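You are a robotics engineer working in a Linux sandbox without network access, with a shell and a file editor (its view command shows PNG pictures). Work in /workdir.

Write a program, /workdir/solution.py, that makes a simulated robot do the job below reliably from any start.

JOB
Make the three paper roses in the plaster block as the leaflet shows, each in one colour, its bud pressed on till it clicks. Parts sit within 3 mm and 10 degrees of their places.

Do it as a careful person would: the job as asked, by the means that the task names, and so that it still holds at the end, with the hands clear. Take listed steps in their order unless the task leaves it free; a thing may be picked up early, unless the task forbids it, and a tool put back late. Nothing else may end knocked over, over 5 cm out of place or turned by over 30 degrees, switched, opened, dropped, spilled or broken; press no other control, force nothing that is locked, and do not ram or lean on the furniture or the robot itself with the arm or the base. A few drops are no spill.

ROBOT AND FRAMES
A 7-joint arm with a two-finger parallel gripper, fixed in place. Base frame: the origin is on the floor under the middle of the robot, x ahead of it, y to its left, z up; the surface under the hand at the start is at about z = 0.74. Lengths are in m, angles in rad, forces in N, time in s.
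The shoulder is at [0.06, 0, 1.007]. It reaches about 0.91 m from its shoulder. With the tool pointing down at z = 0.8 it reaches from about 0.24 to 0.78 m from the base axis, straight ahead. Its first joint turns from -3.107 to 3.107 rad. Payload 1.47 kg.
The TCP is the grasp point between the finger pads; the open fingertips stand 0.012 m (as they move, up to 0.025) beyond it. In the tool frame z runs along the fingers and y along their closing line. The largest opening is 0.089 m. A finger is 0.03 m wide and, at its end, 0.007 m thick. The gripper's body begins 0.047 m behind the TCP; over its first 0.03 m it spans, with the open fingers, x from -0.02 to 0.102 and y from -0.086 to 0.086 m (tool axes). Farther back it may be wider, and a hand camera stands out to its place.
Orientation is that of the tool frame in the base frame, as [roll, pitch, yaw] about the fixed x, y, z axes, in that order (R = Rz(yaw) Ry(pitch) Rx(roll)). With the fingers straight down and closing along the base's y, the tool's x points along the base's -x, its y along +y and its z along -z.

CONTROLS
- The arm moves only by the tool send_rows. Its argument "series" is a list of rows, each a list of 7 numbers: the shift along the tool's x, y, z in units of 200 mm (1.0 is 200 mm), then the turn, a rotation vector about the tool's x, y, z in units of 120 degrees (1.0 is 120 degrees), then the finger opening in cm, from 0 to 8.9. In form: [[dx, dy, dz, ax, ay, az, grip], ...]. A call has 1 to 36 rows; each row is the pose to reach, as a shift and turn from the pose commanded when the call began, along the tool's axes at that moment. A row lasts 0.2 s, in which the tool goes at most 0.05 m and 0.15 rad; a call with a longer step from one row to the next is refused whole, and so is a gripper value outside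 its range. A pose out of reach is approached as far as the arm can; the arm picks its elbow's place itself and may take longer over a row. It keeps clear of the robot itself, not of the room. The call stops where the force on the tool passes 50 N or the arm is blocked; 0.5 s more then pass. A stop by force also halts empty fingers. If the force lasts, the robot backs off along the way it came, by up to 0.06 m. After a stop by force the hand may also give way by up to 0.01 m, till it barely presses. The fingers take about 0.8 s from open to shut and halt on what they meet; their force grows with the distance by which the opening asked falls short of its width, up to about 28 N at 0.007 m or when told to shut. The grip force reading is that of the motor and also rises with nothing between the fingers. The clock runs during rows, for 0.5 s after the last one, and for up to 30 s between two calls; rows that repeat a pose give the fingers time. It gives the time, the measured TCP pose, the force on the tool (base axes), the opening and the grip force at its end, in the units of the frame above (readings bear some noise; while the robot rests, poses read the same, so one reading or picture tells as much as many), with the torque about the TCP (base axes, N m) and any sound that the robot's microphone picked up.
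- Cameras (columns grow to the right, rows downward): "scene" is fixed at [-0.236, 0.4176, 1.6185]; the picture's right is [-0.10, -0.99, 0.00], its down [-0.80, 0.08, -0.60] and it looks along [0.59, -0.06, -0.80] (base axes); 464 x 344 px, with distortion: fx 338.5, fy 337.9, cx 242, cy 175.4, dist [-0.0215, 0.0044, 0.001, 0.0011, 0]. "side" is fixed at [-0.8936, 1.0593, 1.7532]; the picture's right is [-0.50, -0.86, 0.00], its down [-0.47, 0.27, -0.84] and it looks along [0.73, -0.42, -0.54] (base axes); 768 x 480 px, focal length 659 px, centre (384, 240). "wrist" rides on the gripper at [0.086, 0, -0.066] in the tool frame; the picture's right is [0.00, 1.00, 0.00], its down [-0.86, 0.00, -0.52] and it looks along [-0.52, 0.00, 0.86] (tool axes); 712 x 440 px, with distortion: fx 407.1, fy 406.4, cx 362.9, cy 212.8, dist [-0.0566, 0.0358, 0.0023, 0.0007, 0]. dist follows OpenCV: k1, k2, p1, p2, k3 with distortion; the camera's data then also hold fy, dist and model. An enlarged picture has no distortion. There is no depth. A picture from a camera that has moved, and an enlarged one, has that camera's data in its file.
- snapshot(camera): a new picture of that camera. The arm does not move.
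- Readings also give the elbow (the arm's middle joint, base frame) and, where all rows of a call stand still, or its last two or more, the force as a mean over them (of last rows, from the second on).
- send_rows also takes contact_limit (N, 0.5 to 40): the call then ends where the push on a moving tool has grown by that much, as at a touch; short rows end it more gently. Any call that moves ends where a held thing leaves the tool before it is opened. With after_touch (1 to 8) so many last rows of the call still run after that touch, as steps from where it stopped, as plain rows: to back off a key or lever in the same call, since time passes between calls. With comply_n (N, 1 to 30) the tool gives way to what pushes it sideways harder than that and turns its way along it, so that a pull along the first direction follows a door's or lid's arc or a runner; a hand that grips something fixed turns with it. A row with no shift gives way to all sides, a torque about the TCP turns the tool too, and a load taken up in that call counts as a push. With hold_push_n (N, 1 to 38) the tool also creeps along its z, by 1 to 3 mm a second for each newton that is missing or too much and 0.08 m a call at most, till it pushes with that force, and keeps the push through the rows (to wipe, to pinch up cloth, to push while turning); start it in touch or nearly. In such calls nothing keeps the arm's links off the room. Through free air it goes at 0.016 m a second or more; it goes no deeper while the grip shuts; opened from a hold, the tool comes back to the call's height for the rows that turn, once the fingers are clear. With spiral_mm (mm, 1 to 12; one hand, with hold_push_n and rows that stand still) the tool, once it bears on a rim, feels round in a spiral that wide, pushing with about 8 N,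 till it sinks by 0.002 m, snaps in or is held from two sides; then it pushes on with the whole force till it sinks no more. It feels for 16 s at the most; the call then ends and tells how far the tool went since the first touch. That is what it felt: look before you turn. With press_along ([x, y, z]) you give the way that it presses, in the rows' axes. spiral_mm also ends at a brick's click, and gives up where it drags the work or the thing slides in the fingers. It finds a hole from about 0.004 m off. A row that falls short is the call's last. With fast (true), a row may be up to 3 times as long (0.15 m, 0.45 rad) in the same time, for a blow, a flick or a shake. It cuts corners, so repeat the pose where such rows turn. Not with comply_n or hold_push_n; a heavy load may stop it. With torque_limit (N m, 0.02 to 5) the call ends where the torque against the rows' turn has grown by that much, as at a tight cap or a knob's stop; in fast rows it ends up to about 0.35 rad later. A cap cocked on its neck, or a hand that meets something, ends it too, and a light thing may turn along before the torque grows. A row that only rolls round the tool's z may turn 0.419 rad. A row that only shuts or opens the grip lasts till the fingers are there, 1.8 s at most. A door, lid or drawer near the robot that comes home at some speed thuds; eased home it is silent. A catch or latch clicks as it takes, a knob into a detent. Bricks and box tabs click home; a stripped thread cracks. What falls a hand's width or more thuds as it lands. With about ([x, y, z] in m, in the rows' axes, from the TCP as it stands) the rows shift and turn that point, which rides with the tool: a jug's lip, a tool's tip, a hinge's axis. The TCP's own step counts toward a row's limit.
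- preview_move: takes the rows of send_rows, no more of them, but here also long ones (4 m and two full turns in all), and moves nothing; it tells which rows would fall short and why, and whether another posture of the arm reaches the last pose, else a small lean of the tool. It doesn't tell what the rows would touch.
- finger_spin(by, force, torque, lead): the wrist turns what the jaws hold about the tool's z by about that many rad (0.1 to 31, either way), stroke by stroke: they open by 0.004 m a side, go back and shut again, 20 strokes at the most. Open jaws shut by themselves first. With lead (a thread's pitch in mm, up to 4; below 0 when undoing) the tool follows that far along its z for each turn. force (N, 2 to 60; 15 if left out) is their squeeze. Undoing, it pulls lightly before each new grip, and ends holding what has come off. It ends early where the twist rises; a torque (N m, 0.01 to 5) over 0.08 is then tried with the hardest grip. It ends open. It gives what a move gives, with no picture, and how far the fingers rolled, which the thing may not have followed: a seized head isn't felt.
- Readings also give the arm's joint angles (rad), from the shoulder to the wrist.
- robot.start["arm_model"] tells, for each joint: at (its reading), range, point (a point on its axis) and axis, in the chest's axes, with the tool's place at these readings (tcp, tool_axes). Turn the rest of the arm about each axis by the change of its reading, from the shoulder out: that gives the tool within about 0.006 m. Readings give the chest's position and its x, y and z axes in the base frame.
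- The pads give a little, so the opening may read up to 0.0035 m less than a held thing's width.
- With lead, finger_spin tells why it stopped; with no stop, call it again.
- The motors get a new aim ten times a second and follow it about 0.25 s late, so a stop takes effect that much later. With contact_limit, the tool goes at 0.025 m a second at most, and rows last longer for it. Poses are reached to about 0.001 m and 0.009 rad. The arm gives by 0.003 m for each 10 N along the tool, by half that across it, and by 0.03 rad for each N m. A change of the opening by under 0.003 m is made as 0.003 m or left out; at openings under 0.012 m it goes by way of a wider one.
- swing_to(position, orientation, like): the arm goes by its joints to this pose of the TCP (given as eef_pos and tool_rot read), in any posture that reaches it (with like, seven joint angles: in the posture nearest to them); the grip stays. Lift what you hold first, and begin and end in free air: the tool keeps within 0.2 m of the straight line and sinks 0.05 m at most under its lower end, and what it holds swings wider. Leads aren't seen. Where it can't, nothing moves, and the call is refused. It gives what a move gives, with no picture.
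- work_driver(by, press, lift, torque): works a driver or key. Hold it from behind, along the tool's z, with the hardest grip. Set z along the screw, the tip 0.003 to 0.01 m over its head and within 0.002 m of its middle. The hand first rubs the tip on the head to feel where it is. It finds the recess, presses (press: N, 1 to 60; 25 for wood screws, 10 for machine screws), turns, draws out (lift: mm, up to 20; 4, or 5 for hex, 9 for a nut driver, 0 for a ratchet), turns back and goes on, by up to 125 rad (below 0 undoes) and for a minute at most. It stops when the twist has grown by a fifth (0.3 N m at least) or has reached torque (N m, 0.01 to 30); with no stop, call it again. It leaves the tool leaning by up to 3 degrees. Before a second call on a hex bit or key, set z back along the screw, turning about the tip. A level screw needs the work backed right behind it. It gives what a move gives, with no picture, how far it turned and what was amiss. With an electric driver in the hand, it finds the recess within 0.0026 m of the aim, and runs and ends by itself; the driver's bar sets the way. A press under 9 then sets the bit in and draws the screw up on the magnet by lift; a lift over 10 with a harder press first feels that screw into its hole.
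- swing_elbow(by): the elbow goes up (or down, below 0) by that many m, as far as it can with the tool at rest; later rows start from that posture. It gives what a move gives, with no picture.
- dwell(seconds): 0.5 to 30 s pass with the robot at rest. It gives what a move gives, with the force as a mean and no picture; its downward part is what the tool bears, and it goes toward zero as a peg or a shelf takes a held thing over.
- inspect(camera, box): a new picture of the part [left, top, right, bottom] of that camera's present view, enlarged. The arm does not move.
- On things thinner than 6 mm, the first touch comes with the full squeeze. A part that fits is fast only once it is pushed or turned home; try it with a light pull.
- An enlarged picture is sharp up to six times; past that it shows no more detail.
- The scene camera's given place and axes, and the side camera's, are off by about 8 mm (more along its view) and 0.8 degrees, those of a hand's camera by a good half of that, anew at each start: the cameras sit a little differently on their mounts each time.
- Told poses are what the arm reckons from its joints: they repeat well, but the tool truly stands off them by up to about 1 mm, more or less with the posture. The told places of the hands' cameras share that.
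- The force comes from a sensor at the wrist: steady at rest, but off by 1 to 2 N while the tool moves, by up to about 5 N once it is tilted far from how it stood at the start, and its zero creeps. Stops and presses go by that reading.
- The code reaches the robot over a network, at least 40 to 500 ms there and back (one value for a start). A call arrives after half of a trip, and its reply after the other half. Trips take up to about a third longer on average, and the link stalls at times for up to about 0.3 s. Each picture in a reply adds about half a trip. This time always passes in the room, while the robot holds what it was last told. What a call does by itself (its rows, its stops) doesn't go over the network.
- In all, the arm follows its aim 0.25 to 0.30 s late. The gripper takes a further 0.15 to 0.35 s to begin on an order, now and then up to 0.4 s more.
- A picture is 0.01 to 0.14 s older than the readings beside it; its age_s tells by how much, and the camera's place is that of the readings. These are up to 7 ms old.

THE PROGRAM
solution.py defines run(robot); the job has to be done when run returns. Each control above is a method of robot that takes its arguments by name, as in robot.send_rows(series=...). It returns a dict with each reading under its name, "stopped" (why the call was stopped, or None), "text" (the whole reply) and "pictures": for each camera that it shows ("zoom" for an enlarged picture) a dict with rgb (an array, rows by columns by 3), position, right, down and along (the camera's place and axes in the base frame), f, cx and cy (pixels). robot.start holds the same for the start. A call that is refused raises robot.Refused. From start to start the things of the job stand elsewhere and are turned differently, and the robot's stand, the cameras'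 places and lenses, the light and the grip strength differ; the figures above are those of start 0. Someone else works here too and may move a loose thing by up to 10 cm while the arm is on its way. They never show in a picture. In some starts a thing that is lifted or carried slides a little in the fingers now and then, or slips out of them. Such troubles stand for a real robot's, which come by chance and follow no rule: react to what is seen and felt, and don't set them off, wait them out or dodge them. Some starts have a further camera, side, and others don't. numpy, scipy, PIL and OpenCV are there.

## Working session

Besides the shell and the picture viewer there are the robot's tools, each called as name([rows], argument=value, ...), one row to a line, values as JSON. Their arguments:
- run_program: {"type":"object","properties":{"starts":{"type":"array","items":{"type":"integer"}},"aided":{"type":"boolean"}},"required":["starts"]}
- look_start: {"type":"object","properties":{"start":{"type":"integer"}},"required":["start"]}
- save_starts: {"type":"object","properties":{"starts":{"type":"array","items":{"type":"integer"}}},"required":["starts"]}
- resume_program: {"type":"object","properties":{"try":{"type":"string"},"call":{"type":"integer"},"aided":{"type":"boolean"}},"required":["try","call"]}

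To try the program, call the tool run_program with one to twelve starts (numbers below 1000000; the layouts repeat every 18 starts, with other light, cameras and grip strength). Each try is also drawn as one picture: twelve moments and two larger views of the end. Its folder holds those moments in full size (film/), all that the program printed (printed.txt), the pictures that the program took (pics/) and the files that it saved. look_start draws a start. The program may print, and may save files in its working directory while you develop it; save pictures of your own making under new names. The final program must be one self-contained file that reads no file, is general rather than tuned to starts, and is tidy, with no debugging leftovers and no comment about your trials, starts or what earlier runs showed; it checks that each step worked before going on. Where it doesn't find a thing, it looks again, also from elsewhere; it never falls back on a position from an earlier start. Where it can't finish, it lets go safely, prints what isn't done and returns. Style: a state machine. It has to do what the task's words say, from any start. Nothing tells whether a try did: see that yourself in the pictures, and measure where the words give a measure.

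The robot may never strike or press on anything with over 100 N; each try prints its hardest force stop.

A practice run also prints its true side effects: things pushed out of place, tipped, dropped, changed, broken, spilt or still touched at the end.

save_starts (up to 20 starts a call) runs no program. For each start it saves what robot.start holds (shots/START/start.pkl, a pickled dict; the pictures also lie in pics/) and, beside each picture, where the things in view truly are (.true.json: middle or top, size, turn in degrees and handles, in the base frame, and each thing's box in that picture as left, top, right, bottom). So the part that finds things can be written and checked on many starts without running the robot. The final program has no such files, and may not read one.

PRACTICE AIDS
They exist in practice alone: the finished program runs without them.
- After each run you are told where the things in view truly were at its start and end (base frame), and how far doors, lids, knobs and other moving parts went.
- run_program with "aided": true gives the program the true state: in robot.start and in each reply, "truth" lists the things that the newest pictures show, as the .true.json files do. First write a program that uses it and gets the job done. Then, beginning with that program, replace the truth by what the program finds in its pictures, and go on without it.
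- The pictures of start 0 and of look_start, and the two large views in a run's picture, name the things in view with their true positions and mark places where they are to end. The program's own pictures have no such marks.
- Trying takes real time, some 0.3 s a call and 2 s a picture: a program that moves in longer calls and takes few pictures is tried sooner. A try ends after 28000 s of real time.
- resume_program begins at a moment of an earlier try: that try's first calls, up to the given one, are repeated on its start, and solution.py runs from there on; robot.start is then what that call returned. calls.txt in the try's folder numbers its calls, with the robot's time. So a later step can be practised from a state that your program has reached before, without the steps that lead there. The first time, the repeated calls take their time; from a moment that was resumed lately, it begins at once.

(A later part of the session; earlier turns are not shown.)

```bash
cd /workdir && cat src/i_job.py
```

```text
# ---------------------------------------------------------------- the job

Step = namedtuple("Step", "shape colour rose")
LAYERS = (CALYX, LARGE, MEDIUM, SMALL, BUD)
ROSES = {RED: "red", CREAM: "cream", PINK: "pink"}
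STEPS = [Step(shape, GREEN if shape in (STEM, CALYX) else colour, rose)
         for shape in (STEM, *LAYERS, None) for rose, colour in enumerate(ROSES)]
SPOT_RADIUS = {STEM: 6, CALYX: 17.5, LARGE: 26, MEDIUM: 19.5, SMALL: 13, BUD: 8}
TABLE = 740.0
HOLE_DEPTH = 35.0
TRIES = 12
HOVER = 20.0
SEARCH = [0 * Z] * 2 + [radius * heading(side * DEG) for radius, first in ((1, 0), (1.8, 30))
                        for side in first + np.array([0, 180, 60, 240, 120, 300])]


class Job:
    """The state machine. Each state is a method that returns the next one.

    The steps fit one part each; the last three, which have no shape, check a finished rose.
    """

    def __init__(self, robot):
        self.arm = Arm(robot)
        self.eye = Eye(self.arm)
        self.bench = self.pilot = None
        self.steps = list(STEPS)
        self.setbacks, self.misses, self.tried, self.searched = 0, 0, [], []
        self.part = self.views = self.held = self.placing = self.touched = self.trouble = None

    def run(self):
        state = self.survey
        while state:
            try:
                state = state()
            except Exception as trouble:
                self.trouble = trouble
                self.setbacks += 1
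                state = self.recover if self.setbacks <= TRIES else self.give_up

    @property
    def step(self):
        return self.steps[0]

    @property
    def rose(self):
        return self.bench.roses[self.step.rose]

    # ------------------------------------------------------------ states

    def survey(self):
        """Pictures of the whole bench from an arc round the robot, another one after each setback."""
        arm, kin = self.arm, self.arm.kin
        radius, shift = ((530, 0), (560, 6), (500, 3))[self.setbacks % 3]
        poses = [self.eye.facing([*kin.shoulder[:2], TABLE] + radius * heading(side),
                                 hand_axes(side + 90 * DEG, 23 * DEG), 450, (0, -62))
                 for side in (np.arange(-78, 105, 13) - shift) * DEG]
        if self.pilot:
            self.pilot.travel(poses[0])
        else:
            arm.move(Pose([*arm.aim.p[:2], max(arm.aim.p[2], TABLE + 350)], arm.aim.R))
            if not any(arm.swing(poses[0], joints) for joints in kin.postures(poses[0])):
                raise Setback("the arm does not reach the place to look from")
        self.views = []
        for pose in poses:
            arm.move(pose, rest=1)
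            self.views.append(self.eye.wide())
        if not self.pilot:
            return self.calibrate
        self.bench.follow_block(self.views)
        self.bench.update(self.views)
        return self.begin

    def calibrate(self):
        """Finds the block, and with its holes the true mount of the camera."""
        self.eye.palette = Palette(self.views)
        block = find_block(self.views, TABLE + BLOCK_SIZE[2])
        if block is None:
            raise Setback("the block is not to be seen")
        bench = Bench(block)
        bench.update(self.views)
        pilot, out, views = Pilot(self.arm, self.eye, bench), self.arm.kin.azimuth(block.p), []
        for side, pitch, distance in ((90, 31, 300), (90, 0, 170), (45, 0, 230), (0, 10, 200), (-45, 0, 230),
                                      (-90, 0, 170), (-90, 31, 300)):
            pose = self.eye.facing(block.p, hand_axes(out + side * DEG, pitch * DEG), distance)
            if pilot.roomy(bench.obstacles(), pose, pilot.MARGIN):
                pilot.travel(pose)
                views.append(self.eye.wide())
        for view in self.views:
            view.forget()
        block = calibrate(self.eye, self.views + views, block)
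        if block is None:
            raise Setback("the block's holes are not to be seen")
        if block.R[:, 0] @ heading(out + 90 * DEG) > 0:
            block = block * Pose(0 * Z, turn(Z * np.pi))
        for view in self.views:
            view.forget()
        self.bench = Bench(block)
        self.bench.update(self.views)
        self.pilot = Pilot(self.arm, self.eye, self.bench)
        return self.begin

    def begin(self):
        """Takes up the present step."""
        if not self.steps:
            return self.finish
        if self.step.shape is None:
            return self.review
        if self.rose and self.rose[-1].shape is self.step.shape:
            return self.press if self.step.shape is BUD else self.verify
        return self.align if self.held else self.locate

    def advance(self):
        self.steps.pop(0)
        self.setbacks, self.misses, self.tried, self.searched, self.touched = 0, 0, [], [], None
        return self.begin

    def locate(self):
        """Looks closely at the likely spots till the step's part is among them, at last at its seat."""
        shape, colour, _ = self.step
        for spot in self.candidates():
            self.searched.append(spot.middle)
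            self.views = self.pilot.look_at(spot.middle, *((78, 14 * DEG) if spot.standing else (shape.field, 0)))
            self.bench.blank(self.views)
            pose = self.views and self.identify(spot)
            if pose:
                self.bench.forget(spot, pose(shape.skin))
                self.part = Part(shape, colour, self.bench.settled(shape, pose))
                return self.grasp
        if self.setbacks % 2 == 0:
            raise Setback("the part is not to be seen")
        self.assume_seated()
        return self.begin

    def grasp(self):
        """Takes the part, if possible with a grasp that also lets it be fitted."""
        arm, pilot, (shape, colour, pose) = self.arm, self.pilot, self.part
        grasp, opening = self.choose_grasp()
        tool = pose * grasp.pose
        self.tried.append(tool)
        arm.set_grip(opening)
        pilot.travel(tool.shifted(-45 * tool.axis), self.part)
        view = self.eye.close(pose(SPIKE.middle if shape is STEM else shape.middle), 45)
        found = fit(shape, colour, [view], pose, CLOSE, Prior(pose, np.eye(3), [2, 2, 1, 0.03, 0.03, 0.05]))
        if found.support < 0.45:
            raise Setback("the part is no longer where it was")
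        tool = tool.shifted(found.pose(grasp.pose.p) - tool.p)
        pilot.slide(tool.shifted(-25 * tool.axis), 20)
        if not arm.feel(tool, 3, 4) and arm.aim.distance(tool) > 2:
            raise Setback("the fingers met something on the way to the part")
        arm.pinch(grasp.width)
        if not arm.pinches or arm.opening > max(grasp.size, grasp.width) + 3:
            raise Setback("the fingers did not close on the part")
        self.carry(arm.pose.inverse() * found.pose)
        pilot.follow([(tool.shifted(15 * Z), 5), (tool.shifted(55 * Z), 20)])
        self.measure_held()
        return self.align

    def align(self):
        """Measures the target from beside its place and the held part over it, in the attitude for fitting."""
        shape = self.step.shape
        for self.placing in self.placings(self.held, self.arm.opening):
            peeks = self.pilot.peeks(self.over(0) * self.held.inverse(), self.mouth(), 7)
            if len(peeks) == 2:
                break
        else:
            return self.set_down
        views = [self.pilot.picture(pose, self.mouth() - (0 if shape is STEM else 15) * Z, 38) for pose in peeks]
        if shape is STEM:
            self.measure_block(views)
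        else:
            self.measure_rose(views)
        self.adjust_placing()
        self.bring(self.over(HOVER))
        view = self.measure_held()
        if shape is not STEM:
            self.measure_spike(views + [view.behind(self.pilot.load)])
        self.adjust_placing()
        return self.insert

    def insert(self):
        """Lowers the part into or onto its place. Where it meets a rim, the next try goes beside."""
        arm, shape, pose = self.arm, self.step.shape, self.placing.pose
        aside = SEARCH[self.misses % len(SEARCH)] * (0.9 if shape is BUD else 1.3)
        over = self.over(3).shifted(aside)
        self.bring(over, 0.35 if shape is BUD else 0.5)
        arm.clicked = False
        arm.feel(arm.aim.shifted(-9 * Z), 1, 3 if shape is STEM else 5)
        self.check_held()
        sunk = over.p[2] - (arm.pose * self.held).p[2]
        if sunk < 7:
            self.misses += 1
            self.touched = self.mouth()[2] + 3 - sunk if abs(sunk - 3) < 2.5 else None
            self.pilot.slide(arm.aim.shifted(HOVER * Z), 6)
            if self.misses % 5 == 0:
                raise Setback("the part does not go into its place")
            return self.align
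        arm.feel(Pose([*self.hole()[:2], pose.p[2]], pose.R) * self.held.inverse(), 2, 5)
        self.check_held()
        if (arm.pose * self.held).p[2] - pose.p[2] > 4:
            raise Setback("the part sticks on its way down")
        return self.release

    def release(self):
        """Lets the part settle on its seat and draws the hand off."""
        self.shift_rose((self.hole() - self.rose[-1].pose.p) * [1, 1, 0] if self.rose else 0 * Z)
        self.rose.append(self.part._replace(pose=Pose(self.seats()[0].p, self.placing.pose.R)))
        self.let_go(Z)
        return self.begin

    def verify(self):
        """Looks whether the part sits where it should; one that sits wrongly is taken again."""
        shape, colour, pose = self.rose[-1]
        point = pose((STEM.height - 15) * Z if shape is STEM else shape.middle)
        peeks = self.pilot.peeks(self.arm.aim.shifted(-30 * Z), point, 10) if self.arm.aim.distance(pose) < 220 else []
        self.views = [self.pilot.picture(tool, point, 40) for tool in peeks]
        found = self.views and seek(shape, colour, self.views, pose, [3, 3, 3, 0.1, 0.1, 0.3])
        if not (found and self.seated(found)):
            self.views = self.pilot.look_at(pose(shape.middle), shape.radius + 25, 14 * DEG * (shape is STEM))
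            found = self.views and (recognise_standing(self.views, pose.p) if shape is STEM else
                                    recognise(shape, colour, self.views, pose(shape.middle)))
        if found and self.seated(found):
            self.rose[-1] = Part(shape, colour, self.seats()[0])
            top = (shape is STEM) * COLLAR * Z
            self.shift_rose((found.pose(top) - pose(top)) * [1, 1, 0])
            return self.advance
        self.rose.pop()
        if not found or found.support < 0.5 or len(self.tried) > TRIES:
            raise Setback("the part is not on its place")
        self.part = Part(shape, colour, found.pose.shifted(np.clip(pose.p[2] - found.pose.p[2], 0, 3) * Z))
        return self.grasp

    def press(self):
        """Pushes the bud with the shut fingertips till it clicks, steering against the arm's sideways give."""
        arm, pose = self.arm, self.rose[-1].pose
        arm.set_grip(0)
        top = self.go_over(pose(BUD.height * Z), arm.kin.azimuth(pose.p))
        if arm.feel(top.shifted(-4 * Z), 1, 3) or arm.aim.p[2] > top.p[2] + 7:
            self.rose.pop()
            raise Setback("the bud is not on its spike")
        touch, rest, way = arm.pose, arm.force[2], [arm.aim]
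        while not arm.clicked and arm.force[2] - rest < 33 and len(way) < 18:
            arm.feel(arm.aim.shifted(0.7 * (touch.p - arm.pose.p) * [1, 1, 0] - 2 * Z), 0.7, 36)
            way.append(arm.aim)
        arm.follow([(pose, 2) for pose in way[::-1]] + [(way[0].shifted(3 * Z), 1.5), (way[0].shifted(40 * Z), 15)])
        if not arm.clicked:
            raise Setback("the bud does not click")
        return self.advance

    def review(self):
        """Measures how a finished rose stands in its hole."""
        shape, colour, pose = self.rose[2]
        views = self.pilot.look_at(pose(shape.middle), 42)
        found = views and seek(shape, colour, views, pose, [3, 3, 1, 0.02, 0.02, 0.05], self.rose[3:])
        if not found or found.support < 0.4:
            raise Setback("the rose is not as it was left")
        self.shift_rose(1.25 * (found.pose(shape.height * Z) - self.hole()) * [1, 1, 0]
                        - (self.rose[-1].pose.p - self.hole()) * [1, 1, 0])
        upright = np.linalg.norm((self.rose[-1].pose.p - self.hole())[:2]) < 1.5
        return self.advance if upright or len(self.tried) > 3 else self.straighten

    def straighten(self):
        """Brings a leaning rose upright by nearly shutting the fingers round its bud."""
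        arm, bud = self.arm, self.rose[-1].pose
        by = (self.hole() - bud.p) * [1, 1, 0]
        arm.set_grip(36)
        top = self.go_over(bud(BUD.height * Z) + by, np.arctan2(by[0], -by[1]))
        self.tried.append(top)
        if not arm.feel(top.shifted(-7.5 * Z), 1.5, 3):
            raise Setback("the fingers met something beside the bud")
        arm.set_grip(16.5)
        arm.set_grip(30)
        self.pilot.slide(top.shifted(40 * Z), 12)
        self.shift_rose(by)
        return self.review

    def set_down(self):
        """Lays the part on a free place, to be taken anew; opens wide, since a lost one may be caught in the hand."""
        arm, (shape, colour, _), held = self.arm, self.step, self.held
        if not arm.pinches:
            self.held = None
        way = resting_way(self.pilot, shape, held)
        if way is None:
            raise Setback("there is no place to lay the part down")
        self.pilot.travel(way.tool.shifted(40 * Z))
        arm.feel(way.tool.shifted(-2 * Z), 2, 2.5)
        middle = (arm.pose * held)(shape.middle)
        self.let_go(Z)
        arm.set_grip(OPEN)
        self.bench.spots.append(Spot(colour, middle, SPOT_RADIUS[shape], False))
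        self.searched = []
        if len(self.tried) > TRIES:
            raise Setback("no grasp lets the part be fitted")
        return self.survey if self.setbacks else self.begin

    def recover(self):
        """Gets the hand clear. A part that is still held well is tried again; else the bench is mapped anew."""
        arm = self.arm
        if not self.pilot:
            return self.survey
        if not self.held:
            self.let_go(-arm.aim.axis)
            return self.survey
        offset = (arm.pose * self.held).p - self.mouth()
        arm.move(arm.aim.shifted(np.clip(35 - offset[2], 1, 80) * Z), 10, rest=1)
        if not arm.pinches and np.linalg.norm(offset[:2]) < 30:
            self.assume_seated()
        if not arm.pinches and self.step.shape is STEM:
            self.let_go(Z)
            return self.survey
        if isinstance(self.trouble, Slip) or not arm.pinches or self.setbacks % 3 == 0:
            return self.set_down
        self.measure_held()
        return self.align

    def finish(self):
        print("The three roses are made.")

    def give_up(self):
        """Lays down what the hand holds, draws it off and tells what is left."""
        if self.held:
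            with suppress(Exception):
                self.set_down()
        with suppress(Exception):
            self.let_go(Z)
        left = [f"{shape.name if shape else 'check'} of the {list(ROSES.values())[rose]} rose"
                for shape, _, rose in self.steps]
        print(f"Stopped because {self.trouble}. Not done: {', '.join(left)}.")

    # ------------------------------------------------------------ what the states share

    def candidates(self):
        """The spots that may be the step's part, the likeliest and least searched first."""
        shape, colour, _ = self.step

        def doubt(spot):
            size = 0 if spot.standing else abs(np.log(spot.radius / SPOT_RADIUS[shape])) + 0.5 * (shape is STEM)
            looks = sum(np.linalg.norm(spot.middle - old) < 20 for old in self.searched)
            return size + 0.4 * looks + max(0.0, -self.bench.on_mat(spot.middle) - 100) / 300

        spots = [spot for spot in self.bench.spots if spot.colour == colour and spot.standing <= (shape is STEM)]
        return [spot for spot in sorted(spots, key=doubt) if doubt(spot) < 1 + 0.5 * self.setbacks][:4]

    def identify(self, spot):
        """The pose of the step's part if the views show it at or near a spot."""
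        shape, colour, _ = self.step
        mosaic, table = local_mosaic(self.views, spot.middle, shape.field, 1.0), self.bench.table
        if shape is STEM:
            fits = find_standing_stems(mosaic, table) or [recognise_lying(self.views, *find_green_line(mosaic, table)[1:])]
            found = min(fits, key=lambda found: np.linalg.norm(found.pose(STEM.middle) - spot.middle))
            return found.pose if min(found.support, found.detail) > 0.5 else None
        near = [other for other in find_spots(mosaic, table) if other.colour == colour]
        for other in sorted(near, key=lambda other: np.linalg.norm(other.middle - spot.middle))[:2]:
            found = recognise(shape, colour, self.views, other.middle)
            if found.support > 0.55 and colour_share(shape, colour, self.views, found.pose) > 0.6:
                return found.pose
        return None

    def hole(self):
        return self.bench.block(HOLES[self.step.rose] * X)

    def seats(self):
        """The poses, all alike, that the step's part is to end in."""
        shape, block = self.step.shape, self.bench.block
        if shape is STEM:
            return [Pose(self.hole() - HOLE_DEPTH * Z, block.R)]
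        level = LAYERS.index(shape)
        spins = np.arange(0, 360, 15) if shape is BUD else np.arange(0, 360, 60) + 30 * (level % 2)
        return [Pose(self.rose[0].pose((COLLAR + level * Bowl.HUB) * Z), block.R @ turn(Z * spin * DEG))
                for spin in spins]

    def assume_seated(self):
        """Puts the step's part on its seat in the map, where it will be checked next."""
        shape, colour, _ = self.step
        self.rose[:] = [part for part in self.rose if part.shape is not shape] + [Part(shape, colour, self.seats()[0])]

    def seated(self, found):
        """Whether a fit shows the step's part on its seat."""
        seat = min(self.seats(), key=found.pose.angle)
        return (found.support > 0.5 and found.pose.angle(seat) < (8.5 if self.setbacks else 6) * DEG
                and found.pose.p[2] - seat.p[2] < 2.5 and found.pose.distance(seat) < 7)

    def mouth(self):
        """Where the part first meets its place: at the hole's rim or the spike's tip."""
        return self.hole() if self.step.shape is STEM else self.rose[0].pose(STEM.height * Z)

    def over(self, height):
        """The part's pose for fitting, so far over the mouth."""
        return Pose(self.mouth() + height * Z, self.placing.pose.R)

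    def choose_grasp(self):
        """The best grasp for taking and fitting, with the opening to come with; if need be it nudges loose parts."""
        shape, _, pose = self.part
        known, fitting = self.bench.obstacles(self.part), {}
        for loose in (True, False):
            best = np.inf, None, None
            for cost, grasp, opening in picks(self.bench, np.r_[known, self.bench.clutter(self.views, self.part, loose)],
                                              self.part):
                tool = pose * grasp.pose
                cost += 4 * sum(tool.distance(old) < 30 and tool.angle(old) < 25 * DEG for old in self.tried)
                if cost + fitting.get(grasp.family, 0) < best[0] and all(
                        self.pilot.reaches(known, tool.shifted(by)) for by in (0 * Z, -45 * tool.axis, 55 * Z)):
                    if grasp.family not in fitting:
                        ways = self.placings(grasp.pose.inverse(), grasp.width)
                        fitting[grasp.family] = min([way.cost for way in ways] + [12])
                    best = min(best, (cost + fitting[grasp.family], grasp, opening), key=lambda entry: entry[0])
            if best[1]:
                return best[1:]
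        raise Setback("the fingers can't get at the part")

    def placings(self, held, width):
        """The ways to fit the part; a stem that is held from the side may first be stood in turned wrongly."""
        obstacles, seats = self.bench.obstacles(), self.seats()
        ways = placings(self.pilot, obstacles, seats, held, width)
        if self.step.shape is STEM and self.part.pose.tilt > 30 * DEG:
            seats = [seats[0] * Pose(0 * Z, turn(Z * spin * DEG)) for spin in range(15, 360, 15)]
            ways += [way._replace(cost=way.cost + 3) for way in placings(self.pilot, obstacles, seats, held, width)]
        return ways

    def adjust_placing(self):
        """Keeps to the chosen way of fitting, with the latest measures."""
        tool, ways = self.placing.tool, self.placings(self.held, self.arm.opening)
        self.placing = min(ways, key=lambda way: way.tool.angle(tool), default=None)
        if self.placing is None or self.placing.tool.angle(tool) > 25 * DEG:
            raise Setback("the part has shifted in the fingers")

    def carry(self, held):
        self.held = held
        self.pilot.load = held and held(self.step.shape.skin)

    def let_go(self, away):
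        """Opens the fingers a little, if they hold something, and draws the hand off."""
        if self.arm.pinches:
            self.arm.set_grip(self.arm.opening + RELEASE + 2)
        self.carry(None)
        clear = self.arm.aim.shifted(20 * away)
        self.arm.follow([(clear, 7), (clear.shifted(30 * Z), 15)], rest=1)

    def go_over(self, point, side):
        """Goes over a point, fingers down and closing about across a heading; gives the pose with the tips at it."""
        obstacles = self.bench.obstacles()
        for change in np.array([0, 180, 25, -155, -25, 155, 50, -130, -50, 130, 90, -90]) * DEG:
            tool = Pose(point + finger_reach(self.arm.opening) * Z, hand_axes(side + change))
            if self.pilot.roomy(obstacles, tool.shifted(14 * Z), 6):
                self.pilot.travel(tool.shifted(14 * Z))
                return tool
        raise Setback("the bud can't be reached from above")

    def check_held(self):
        if not self.arm.pinches:
            raise Slip("the part has slipped out")

    def measure_held(self):
        """Fits the part as it sits in the fingers; gives the picture."""
        shape = self.step.shape
        self.check_held()
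        pose = self.arm.pose * self.held
        view = self.eye.close(pose(shape.middle), max(shape.radius + 8, 28))
        found = recognise_held(shape, view, pose, self.arm.opening)
        if found.support < 0.5:
            raise Slip("the part is not in the fingers as it should be")
        self.carry(view.tool.inverse() * found.pose)
        return view

    def measure_block(self, views):
        block = self.bench.block
        found = fit(BLOCK, None, views, block, CLOSE, Prior(block, np.eye(3), [2, 2, 0.7, 1e-4, 1e-4, 0.005]))
        if found.detail < 0.4:
            raise Setback("the hole is not where it was")
        self.bench.move_block(found.pose)

    def measure_rose(self, views):
        """Finds the rose by its top part."""
        shape, colour, pose = self.rose[-1]
        found = seek(shape, colour, views, pose, [3, 3, 1, 0.03, 0.03, 0.05])
        if found.support < 0.4:
            raise Setback("the rose is not as it was left")
        point = COLLAR * Z if shape is STEM else 0 * Z
        self.shift_rose(found.pose(point) - pose(point))

    def measure_spike(self, views):
        """Finds the spike's tip; once the part has touched it, its height is known."""
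        if self.touched:
            self.shift_rose((self.touched - self.mouth()[2]) * Z)
        spread = [1.2, 1.2, 0.2 if self.touched else 0.7, 0.005, 0.005, 1e-3]
        found = seek(SPIKE, None, views, self.rose[0].pose, spread, self.rose[1:])
        if found.support > 0.5:
            self.shift_rose(found.pose(STEM.height * Z) - self.mouth())

    def shift_rose(self, by):
        self.rose[:] = [part._replace(pose=part.pose.shifted(by)) for part in self.rose]

    def bring(self, pose, tolerance=3.0):
        """Brings the held part over to a pose; where the joints stick short of it, comes from the other side."""
        goal, aim = pose * self.held.inverse(), self.arm.aim
        level = max(aim.p[2], goal.p[2])
        self.pilot.follow([(Pose([*aim.p[:2], level], aim.R), 10), (Pose([*goal.p[:2], level], goal.R), 20),
                           (goal, 12)])
        for _ in range(4):
            miss = (pose.p - (self.arm.pose * self.held).p) * [1, 1, 0]
            if np.linalg.norm(miss) < tolerance:
                break
            self.pilot.follow([(goal.shifted(3 * unit(miss)), 3)] * 2 + [(goal, 1.5)])


def run(robot):
    Job(robot).run()
```

```bash
cd /workdir && cat src/a_core.py src/a_eye.py
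```

```text
"""Builds the three paper roses of the leaflet in the plaster block.

The program is a state machine (class Job). It maps the bench with the hand camera, calibrates that
camera on the block's holes, and then takes the leaflet's steps in order. For each part it fits an
edge model to close pictures, plans a free grasp, measures the part in the fingers and its target,
lowers it under a force guard and looks at the result. Lengths are in mm, angles in rad.
"""
import itertools
import re
from collections import namedtuple
from contextlib import suppress
from functools import cached_property

import cv2
import numpy as np
from scipy.optimize import least_squares
from scipy.spatial.distance import cdist
from scipy.spatial.transform import Rotation

X, Y, Z = np.eye(3)
DEG = np.pi / 180


class Setback(Exception):
    """A step did not go as planned."""


class Slip(Setback):
    """The part is gone from the fingers, or sits in them in an unknown way."""


# ---------------------------------------------------------------- geometry

def unit(v):
    v = np.asarray(v, float)
    return v / np.maximum(np.linalg.norm(v, axis=-1, keepdims=True), 1e-12)


def turn(vector):
    """Rotation matrix of a rotation vector."""
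    return cv2.Rodrigues(np.asarray(vector, float))[0]


def turn_vector(R):
    return Rotation.from_matrix(R).as_rotvec()


def heading(angle):
    return np.array([np.cos(angle), np.sin(angle), 0.0])


def wrap(angle, period=2 * np.pi):
    return (angle + period / 2) % period - period / 2


def lean(axis):
    """The smallest rotation that takes z to this axis."""
    axis = unit(axis)
    side = np.cross(Z, axis)
    return turn((unit(side) if side.any() else X) * np.arccos(np.clip(axis[2], -1, 1)))


class Pose:
    """A rigid placement: position p and axes R."""

    def __init__(self, p, R=np.eye(3)):
        self.p, self.R = np.array(p, float), np.array(R, float)

    def __mul__(self, other):
        return Pose(self.p + self.R @ other.p, self.R @ other.R)

    def __call__(self, points):
        return np.asarray(points, float) @ self.R.T + self.p

    def inverse(self):
        return Pose(-self.p @ self.R, self.R.T)

    def local(self, points):
        return (np.asarray(points, float) - self.p) @ self.R

    def shifted(self, by):
        return Pose(self.p + by, self.R)

    def toward(self, other, share):
        return Pose(self.p + share * (other.p - self.p), self.R @ turn(share * turn_vector(self.R.T @ other.R)))

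    def distance(self, other):
        return np.linalg.norm(other.p - self.p)

    def angle(self, other):
        return np.arccos(np.clip((np.trace(self.R.T @ other.R) - 1) / 2, -1, 1))

    @property
    def axis(self):
        return self.R[:, 2]

    @property
    def tilt(self):
        return np.arccos(np.clip(self.R[2, 2], -1, 1))

    @property
    def spin(self):
        """Turn about the own axis, counted from the frame that has only been leaned."""
        x = lean(self.axis).T @ self.R[:, 0]
        return np.arctan2(x[1], x[0])


def hand_axes(camera_side, pitch=0.0):
    """Tool pointing down with its camera toward a heading; pitch swings the fingers that way too."""
    x = heading(camera_side)
    return np.column_stack([x, np.cross(-Z, x), -Z]) @ turn(Y * pitch)


# ---------------------------------------------------------------- the arm

OPEN = 88.0


def finger_reach(opening):
    """How far the fingertips stand beyond the TCP; the linkage draws them back as they open."""
    return np.sqrt(55.0 ** 2 - ((opening - 19.0) / 2) ** 2) - 29.7


def finger_boxes(opening):
    """The fingers and their linkage as boxes in the tool frame: [box, axis, (low, high)]."""
    half, tip = opening / 2, finger_reach(opening)
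    boxes = np.array([((-15, 15), (half, half + 7), (tip - 16, tip)),
                      ((-15, 15), (half, half + 17), (tip - 50, tip - 15)),
                      ((-16, 16), (half, half + 42), (tip - 75, tip - 31))])
    return np.r_[boxes, np.sort(boxes * [[1], [-1], [1]])]


BODY_BOXES = np.array([((-22, 22), (-45, 45), (-80, -47)), ((-40, 40), (-45, 45), (-150, -70)),
                       ((-68, -35), (-28, 28), (-150, -80)), ((62, 114), (-24, 24), (-110, -47)),
                       ((30, 90), (-10, 10), (-150, -70)), ((-50, 50), (-50, 50), (-310, -140))], float)


def corners(boxes):
    return boxes[:, np.arange(3), list(itertools.product((0, 1), repeat=3))]


def box_distance(points, boxes):
    """Signed distance of each point from the nearest box."""
    middle, half = np.float32([boxes.mean(axis=2).T, np.ptp(boxes, axis=2).T / 2])[..., None]
    beyond = abs(np.ascontiguousarray(points.T, np.float32)[:, None] - middle) - half
    return np.min(np.sqrt(np.sum(np.maximum(beyond, 0) ** 2, axis=0)) + np.minimum(beyond.max(axis=0), 0), axis=0)


class Kinematics:
    """Forward and inverse kinematics from the robot's own arm model."""

    def __init__(self, start):
        model = start["arm_model"]
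        chest = Pose(np.array(start["chest position"]) * 1000, np.array(start["chest axes"]).T)
        self.rest = np.array(model["at"])
        self.low, self.high = np.array(model["range"]).T
        self.low[5] = -1.05  # bent further this way, the hand comes too near the forearm
        self.points = chest(np.array(model["point"]) * 1000)
        self.axes = unit(np.array(model["axis"]) @ chest.R.T)
        axes = Rotation.from_matrix(chest.R @ np.array(model["tool_axes"]).T).as_matrix()
        self.tool = Pose(chest(np.array(model["tcp"]) * 1000), axes)
        self.shoulder = self.points[1]

    def forward(self, q):
        """Tool pose, and a point and the direction of each joint's axis."""
        R, p = np.eye(3), np.zeros(3)
        points, axes = np.empty((7, 3)), np.empty((7, 3))
        for i in range(7):
            points[i], axes[i] = R @ self.points[i] + p, R @ self.axes[i]
            R = R @ turn(self.axes[i] * (q[i] - self.rest[i]))
            p = points[i] - R @ self.points[i]
        return Pose(p, R) * self.tool, points, axes

    def azimuth(self, p):
        return np.arctan2(p[1] - self.shoulder[1], p[0] - self.shoulder[0])

    def radius(self, p):
        return np.hypot(*(p - self.shoulder)[:2])

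    def solve(self, goal, seed, spare=0.0):
        """Joint angles near the seed that reach the goal, if asked with room to spare; else None."""
        q, damping = np.array(seed, float), np.diag([40, 40, 1e9 if spare else 400, 40, 40, 40, 40])
        for _ in range(30):
            tool, points, axes = self.forward(q)
            miss = np.r_[goal.p - tool.p, 300 * turn_vector(goal.R @ tool.R.T)]
            if np.linalg.norm(miss) < 0.3:
                stretch = np.linalg.norm(points[5] - self.shoulder)
                roomy = np.all((q > self.low + 0.15 * spare) & (q < self.high - 0.15 * spare))
                return q if roomy and 215 + 25 * spare < stretch < 646 - 8 * spare else None
            J = np.vstack([np.cross(axes, tool.p - points).T, 300 * axes.T])
            step = np.linalg.solve(J.T @ J + damping, J.T @ miss)
            q += step * min(1.0, 0.5 / abs(step).max())
        return None

    def postures(self, goal):
        """The elbow-up postures that reach the goal, the least twisted one first."""
        found = []
        for side in (1, -1):
            wrist = goal.p - 246 * goal.axis
            out = heading(self.azimuth(wrist))
            forearm = unit(out - 0.5 * Z)
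            across = unit(forearm - (forearm @ goal.axis) * goal.axis) * side
            wrist = wrist - 76 * across
            if np.linalg.norm(wrist - self.shoulder) > 680:
                continue
            normal = np.cross(Z, out)
            bend_axis = unit(np.cross(forearm, goal.axis)) * side
            q5 = np.arctan2(np.cross(normal, bend_axis) @ forearm, normal @ bend_axis)
            q6 = side * np.arccos(np.clip(forearm @ goal.axis, -1, 1))
            q7 = np.arctan2(-across @ goal.R[:, 1], across @ goal.R[:, 0])
            stretch = np.clip(np.linalg.norm(wrist - self.shoulder), 200, 640)
            bend = np.pi - np.arccos((298 ** 2 + 351 ** 2 - stretch ** 2) / (2 * 298 * 351)) + 0.4
            q = self.solve(goal, [self.azimuth(wrist), 1.4 - 0.65 * bend, 0, bend, q5, q6, q7], spare=1.0)
            if q is not None and q[3] > 0.6 and abs(q[4]) < 2.3:
                found.append(q)
        return sorted(found, key=lambda q: abs(q[4]))


class Arm:
    """Sends motions and keeps track of the pose that the robot was last told."""

    def __init__(self, robot):
        self.robot = robot
        self.kin = Kinematics(robot.start)
        self.reply = robot.start
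        self.aim = self.pose
        self.grip = min(self.opening, OPEN)
        self.clicked = False

    @property
    def pose(self):
        axes = Rotation.from_euler("xyz", self.reply["tool_rot"]).as_matrix()
        return Pose(np.array(self.reply["eef_pos"]) * 1000, axes)

    @property
    def joints(self):
        return np.array(self.reply["joint angles"])

    @property
    def opening(self):
        return self.reply["grip_width"] * 1000

    @property
    def pinches(self):
        """Whether something keeps the fingers from the opening asked."""
        return self.opening > self.grip + 1.5

    @property
    def force(self):
        return np.array(self.reply["ft_force"])

    def move(self, goal, step=35.0, rest=0):
        """Straight move through free air, in steps of so many mm per row. True if it got there."""
        return self.follow([(goal, step)], rest)

    def follow(self, legs, rest=0):
        """Straight moves, each given by its goal and step, in one call."""
        self._send(legs, rest)
        return not (self._resync() or self.reply["stopped"])

    def feel(self, goal, step, limit):
        """Straight move that ends where the push has grown by the limit (N). True if it ran to its end."""
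        self._send([(goal, step)], 0, contact_limit=limit)
        return not self.reply["stopped"]

    def _send(self, legs, rest, **guard):
        poses = [self.aim]
        for goal, step in legs:
            start = poses[-1]
            count = int(np.clip(np.ceil(max(start.distance(goal) / step, start.angle(goal) / 0.12)), 1, 36 - rest))
            poses += [start.toward(goal, k / count) for k in range(1, count + 1)]
        rows = [[*self.aim.local(pose.p) / 200, *turn_vector(self.aim.R.T @ pose.R) / (120 * DEG), self.grip / 10]
                for pose in poses[1:] + poses[-1:] * rest]
        self.reply = self.robot.send_rows(series=[[float(v) for v in row] for row in rows], **guard)
        self.clicked |= bool(re.search("heard.*(snap|click)", self.reply["text"]))
        start, self.aim = self.aim, poses[-1]
        if self.reply["stopped"]:
            way = self.aim.p - start.p
            self.aim = start.toward(self.aim, np.clip((self.pose.p - start.p) @ way / max(way @ way, 1e-6), 0, 1))

    def swing(self, goal, joints):
        """Move by the joints to a pose in a chosen posture. False if the robot finds no way."""
        angles = Rotation.from_matrix(goal.R).as_euler("xyz")
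        try:
            self.reply = self.robot.swing_to(position=(goal.p / 1000).tolist(), orientation=angles.tolist(),
                                             like=[float(v) for v in joints])
        except self.robot.Refused:
            return False
        self.aim = goal
        self._resync()
        if self.reply["stopped"]:
            raise Setback(self.reply["stopped"])
        return True

        self.grip = float(np.clip(opening, 0, OPEN))
        self._send([(self.aim, 1)], 1)

    def pinch(self, width):
        """Shuts the fingers on a thing of about this width, asking only a few mm less than they find."""
        self.set_grip(width - 4.5)
        while self.opening < self.grip + 2.8 and self.grip > max(0.0, width - 9):
            self.set_grip(self.grip - 3.2)

    def _resync(self):
        """Adopts the measured pose where the arm has clearly not followed its aim."""
        pose = self.pose
        missed = pose.distance(self.aim) > 3 or pose.angle(self.aim) > 0.03
        if missed:
            self.aim = pose
        return missed
# ---------------------------------------------------------------- the hand camera

CAMERA = Pose([86.3, 0, -65.9], np.column_stack([Y, unit([-0.856, 0, -0.517]), unit([-0.517, 0, 0.856])]))
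NADIR = np.arctan2(0.517, 0.856)


HIDDEN, DARK, MAT, WOOD, GREEN, RED, CREAM, PINK = range(8)


def chroma(rgb):
    """Warmth (red over blue) and tint (magenta over green) of each pixel, and its red level."""
    smooth = cv2.GaussianBlur(rgb.astype(np.float32), (0, 0), 1.0)
    r, g, b = np.moveaxis(np.log(smooth + 8), -1, 0)
    return r - b, (r + b) / 2 - g, smooth[..., 0]


class Palette:
    """Names colours. The cutting mats, on which the green parts stand, give the white balance."""

    def __init__(self, views):
        samples = []
        for view in views:
            warmth, tint, level = chroma(view.rgb)
            green = cv2.morphologyEx(np.uint8((tint < -0.28) & (level > 15)), cv2.MORPH_OPEN, np.ones((5, 5)))
            gap = cv2.distanceTransform(1 - green, cv2.DIST_L2, 3)
            near = (gap > 6) & (gap < 25) & (level > 50) & (abs(tint) < 0.2)
            samples.append(np.column_stack([warmth[near], tint[near]]))
        samples = np.concatenate(samples)
        self.known = len(samples) > 200
        self.mat = np.zeros(2)
        if self.known:
            coolest = np.percentile(samples[:, 0], 20)
            self.mat = np.median(samples[abs(samples[:, 0] - coolest) < 0.04], axis=0)

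    def classify(self, rgb):
        """Class of each pixel. CREAM takes in white plaster and paper as well."""
        warmth, tint, level = chroma(rgb)
        warmth, tint = warmth - self.mat[0], tint - self.mat[1]
        wood = warmth + tint > np.interp(level, [110, 160, 215, 245], [0.35, 0.32, 0.28, 0.25])
        pale = warmth > np.interp(level, [60, 110, 150, 210, 230], [0.22, 0.10, 0.06, 0.05, -1])
        return np.select([tint < -0.2, (tint > 0.42) & (warmth + tint > 1.15), level < 45,
                          (tint > 0.17) & (level > 60), wood, pale & (tint < 0.09)],
                         [GREEN, RED, DARK, PINK, WOOD, CREAM], MAT)


class View:
    """An undistorted picture of the hand camera with the tool pose that it was taken from."""

    def __init__(self, eye, picture, tcp, screens):
        self.eye, self.screens, self.masks = eye, screens, {}
        self.f = picture["f"]
        self.centre = np.array([picture["cx"], picture["cy"]], float)
        self.rgb = picture["rgb"]
        self.size = np.array(self.rgb.shape[1::-1])
        if "dist" in picture:
            lens = np.array([[self.f, 0, picture["cx"]], [0, picture["fy"], picture["cy"]], [0, 0, 1]])
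            ideal = lens.copy()
            ideal[1, 1] = self.f
            maps = cv2.initUndistortRectifyMap(lens, np.array(picture["dist"], float), None, ideal,
                                               tuple(self.size), cv2.CV_32FC1)
            self.rgb = cv2.remap(self.rgb, *maps, cv2.INTER_CUBIC, borderMode=cv2.BORDER_REPLICATE)
        axes = np.column_stack([picture["right"], picture["down"], picture["along"]])
        self.tool = Pose(tcp, Rotation.from_matrix(axes @ CAMERA.R.T).as_matrix())

    @property
    def camera(self):
        return self.tool * self.eye.mount

    def project(self, points, camera=None):
        d = (camera or self.camera).local(points)
        return self.centre + self.f * d[..., :2] / np.maximum(d[..., 2:], 1.0)

    def rays(self, pixels):
        d = (np.asarray(pixels, float) - self.centre) / self.f
        return unit(np.concatenate([d, np.ones_like(d[..., :1])], -1) @ self.camera.R.T)

    def on_plane(self, pixels, height):
        rays, eye = self.rays(pixels), self.camera.p
        return eye + rays * (height - eye[2]) / np.minimum(rays[..., 2:], -1e-3)

    def scale(self, point):
        """Pixels per mm at this point."""
        return self.f / max(self.camera.local(point)[2], 1.0)

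    def contains(self, pixels, margin=0):
        return np.all((pixels >= margin) & (pixels <= self.size - 1 - margin), axis=-1)

    def sample(self, image, pixels, outside=0):
        """Nearest values of an image of this view."""
        index = np.clip(np.rint(pixels), 0, self.size - 1).astype(int)
        return np.where(self.contains(pixels), image[index[..., 1], index[..., 0]], outside)

    @cached_property
    def smooth(self):
        return cv2.GaussianBlur(self.rgb.astype(np.float32), (0, 0), 0.9)

    @cached_property
    def grain(self):
        """The usual change of colour over two pixels where there is no edge."""
        return np.median(np.linalg.norm(self.smooth[::3, 2::3] - self.smooth[::3, :-2:3], axis=2))

    def outline_mask(self, bodies):
        """Mask of convex bodies, each given by points."""
        mask = np.zeros(self.rgb.shape[:2], np.uint8)
        for body in bodies:
            cv2.fillConvexPoly(mask, cv2.convexHull(np.int32(np.clip(self.project(body), -1e4, 1e4))), 1)
        return mask > 0

    @cached_property
    def covered(self):
        """Mask of the pixels that the hand and its load hide."""
        return self.outline_mask(self.tool(body) for body in self.screens)

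    @cached_property
    def classes(self):
        return np.where(self.covered, HIDDEN, self.eye.palette.classify(self.rgb)).astype(np.uint8)

    def forget(self):
        """Drops the masks, which depend on the camera's mount."""
        self.masks = {}
        for name in ("covered", "classes"):
            vars(self).pop(name, None)

    def behind(self, load):
        """This view, for things that lie behind the hand's load."""
        self.screens.append(load)
        self.forget()
        return self

    def hide(self, bodies, colour=None):
        """Marks convex bodies as hidden in the classes, or only what they show of one colour."""
        self.classes[self.outline_mask(bodies) & (colour is None or self.classes == colour)] = HIDDEN

    def near(self, colour):
        """Mask of the pixels of a colour and their neighbours."""
        if colour not in self.masks:
            mask = cv2.morphologyEx(np.uint8(self.classes == colour), cv2.MORPH_OPEN, np.ones((3, 3)))
            self.masks[colour] = cv2.dilate(mask, np.ones((9, 9))) > 0
        return self.masks[colour]


class Eye:
    """Takes pictures with the hand camera and holds its calibration."""

    def __init__(self, arm):
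        self.arm = arm
        self.mount = CAMERA
        self.palette = None
        self.lens = arm.robot.start["pictures"].get("wrist") or self._snapshot()
        self.size = np.array(self.lens["rgb"].shape[1::-1])

    def _snapshot(self):
        return self.arm.robot.snapshot(camera="wrist")["pictures"]["wrist"]

    def _screens(self, load):
        """Convex bodies in the tool frame that block the view: the fingers and what they carry."""
        bodies = list(corners(finger_boxes(self.arm.opening + 1) + [-1, 1]))
        return bodies if load is None else bodies + [load]

    def _pixels(self, points):
        d = self.mount.local(points)
        return [self.lens["cx"], self.lens["cy"]] + self.lens["f"] * d[..., :2] / np.maximum(d[..., 2:], 10)

    def wide(self):
        return View(self, self._snapshot(), self.arm.pose.p, self._screens(None))

    def close(self, centre, radius, load=None):
        """Enlarged picture of a ball round a point."""
        point = self.arm.pose.local(centre)
        half = np.clip(self.lens["f"] * radius / max(self.mount.local(point)[2], 40), 36, self.size[1] / 2 - 1)
        half = np.array([max(half, 59), half])
        middle = np.clip(self._pixels(point), half, self.size - half)
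        reply = self.arm.robot.inspect(camera="wrist", box=[int(v) for v in np.r_[middle - half, middle + half]])
        return View(self, reply["pictures"]["zoom"], self.arm.pose.p, self._screens(load))

    def sees(self, tool, centre, radius, load=None):
        """Whether a ball would be in free view from a tool pose."""
        point = tool.local(centre)
        pixel, margin = self._pixels(point), self.lens["f"] * radius / max(self.mount.local(point)[2], 10)
        hulls = [cv2.convexHull(np.float32(self._pixels(body))) for body in self._screens(load)]
        return (np.all((pixel > margin + 10) & (pixel < self.size - margin - 10))
                and all(cv2.pointPolygonTest(hull, pixel.tolist(), True) < -margin for hull in hulls))

    def facing(self, point, axes, distance, offset=(0.0, 0.0)):
        """Tool pose from which the point is seen at this depth, offset (mm) right and down."""
        return Pose(point - axes @ self.mount([*offset, distance]), axes)
```

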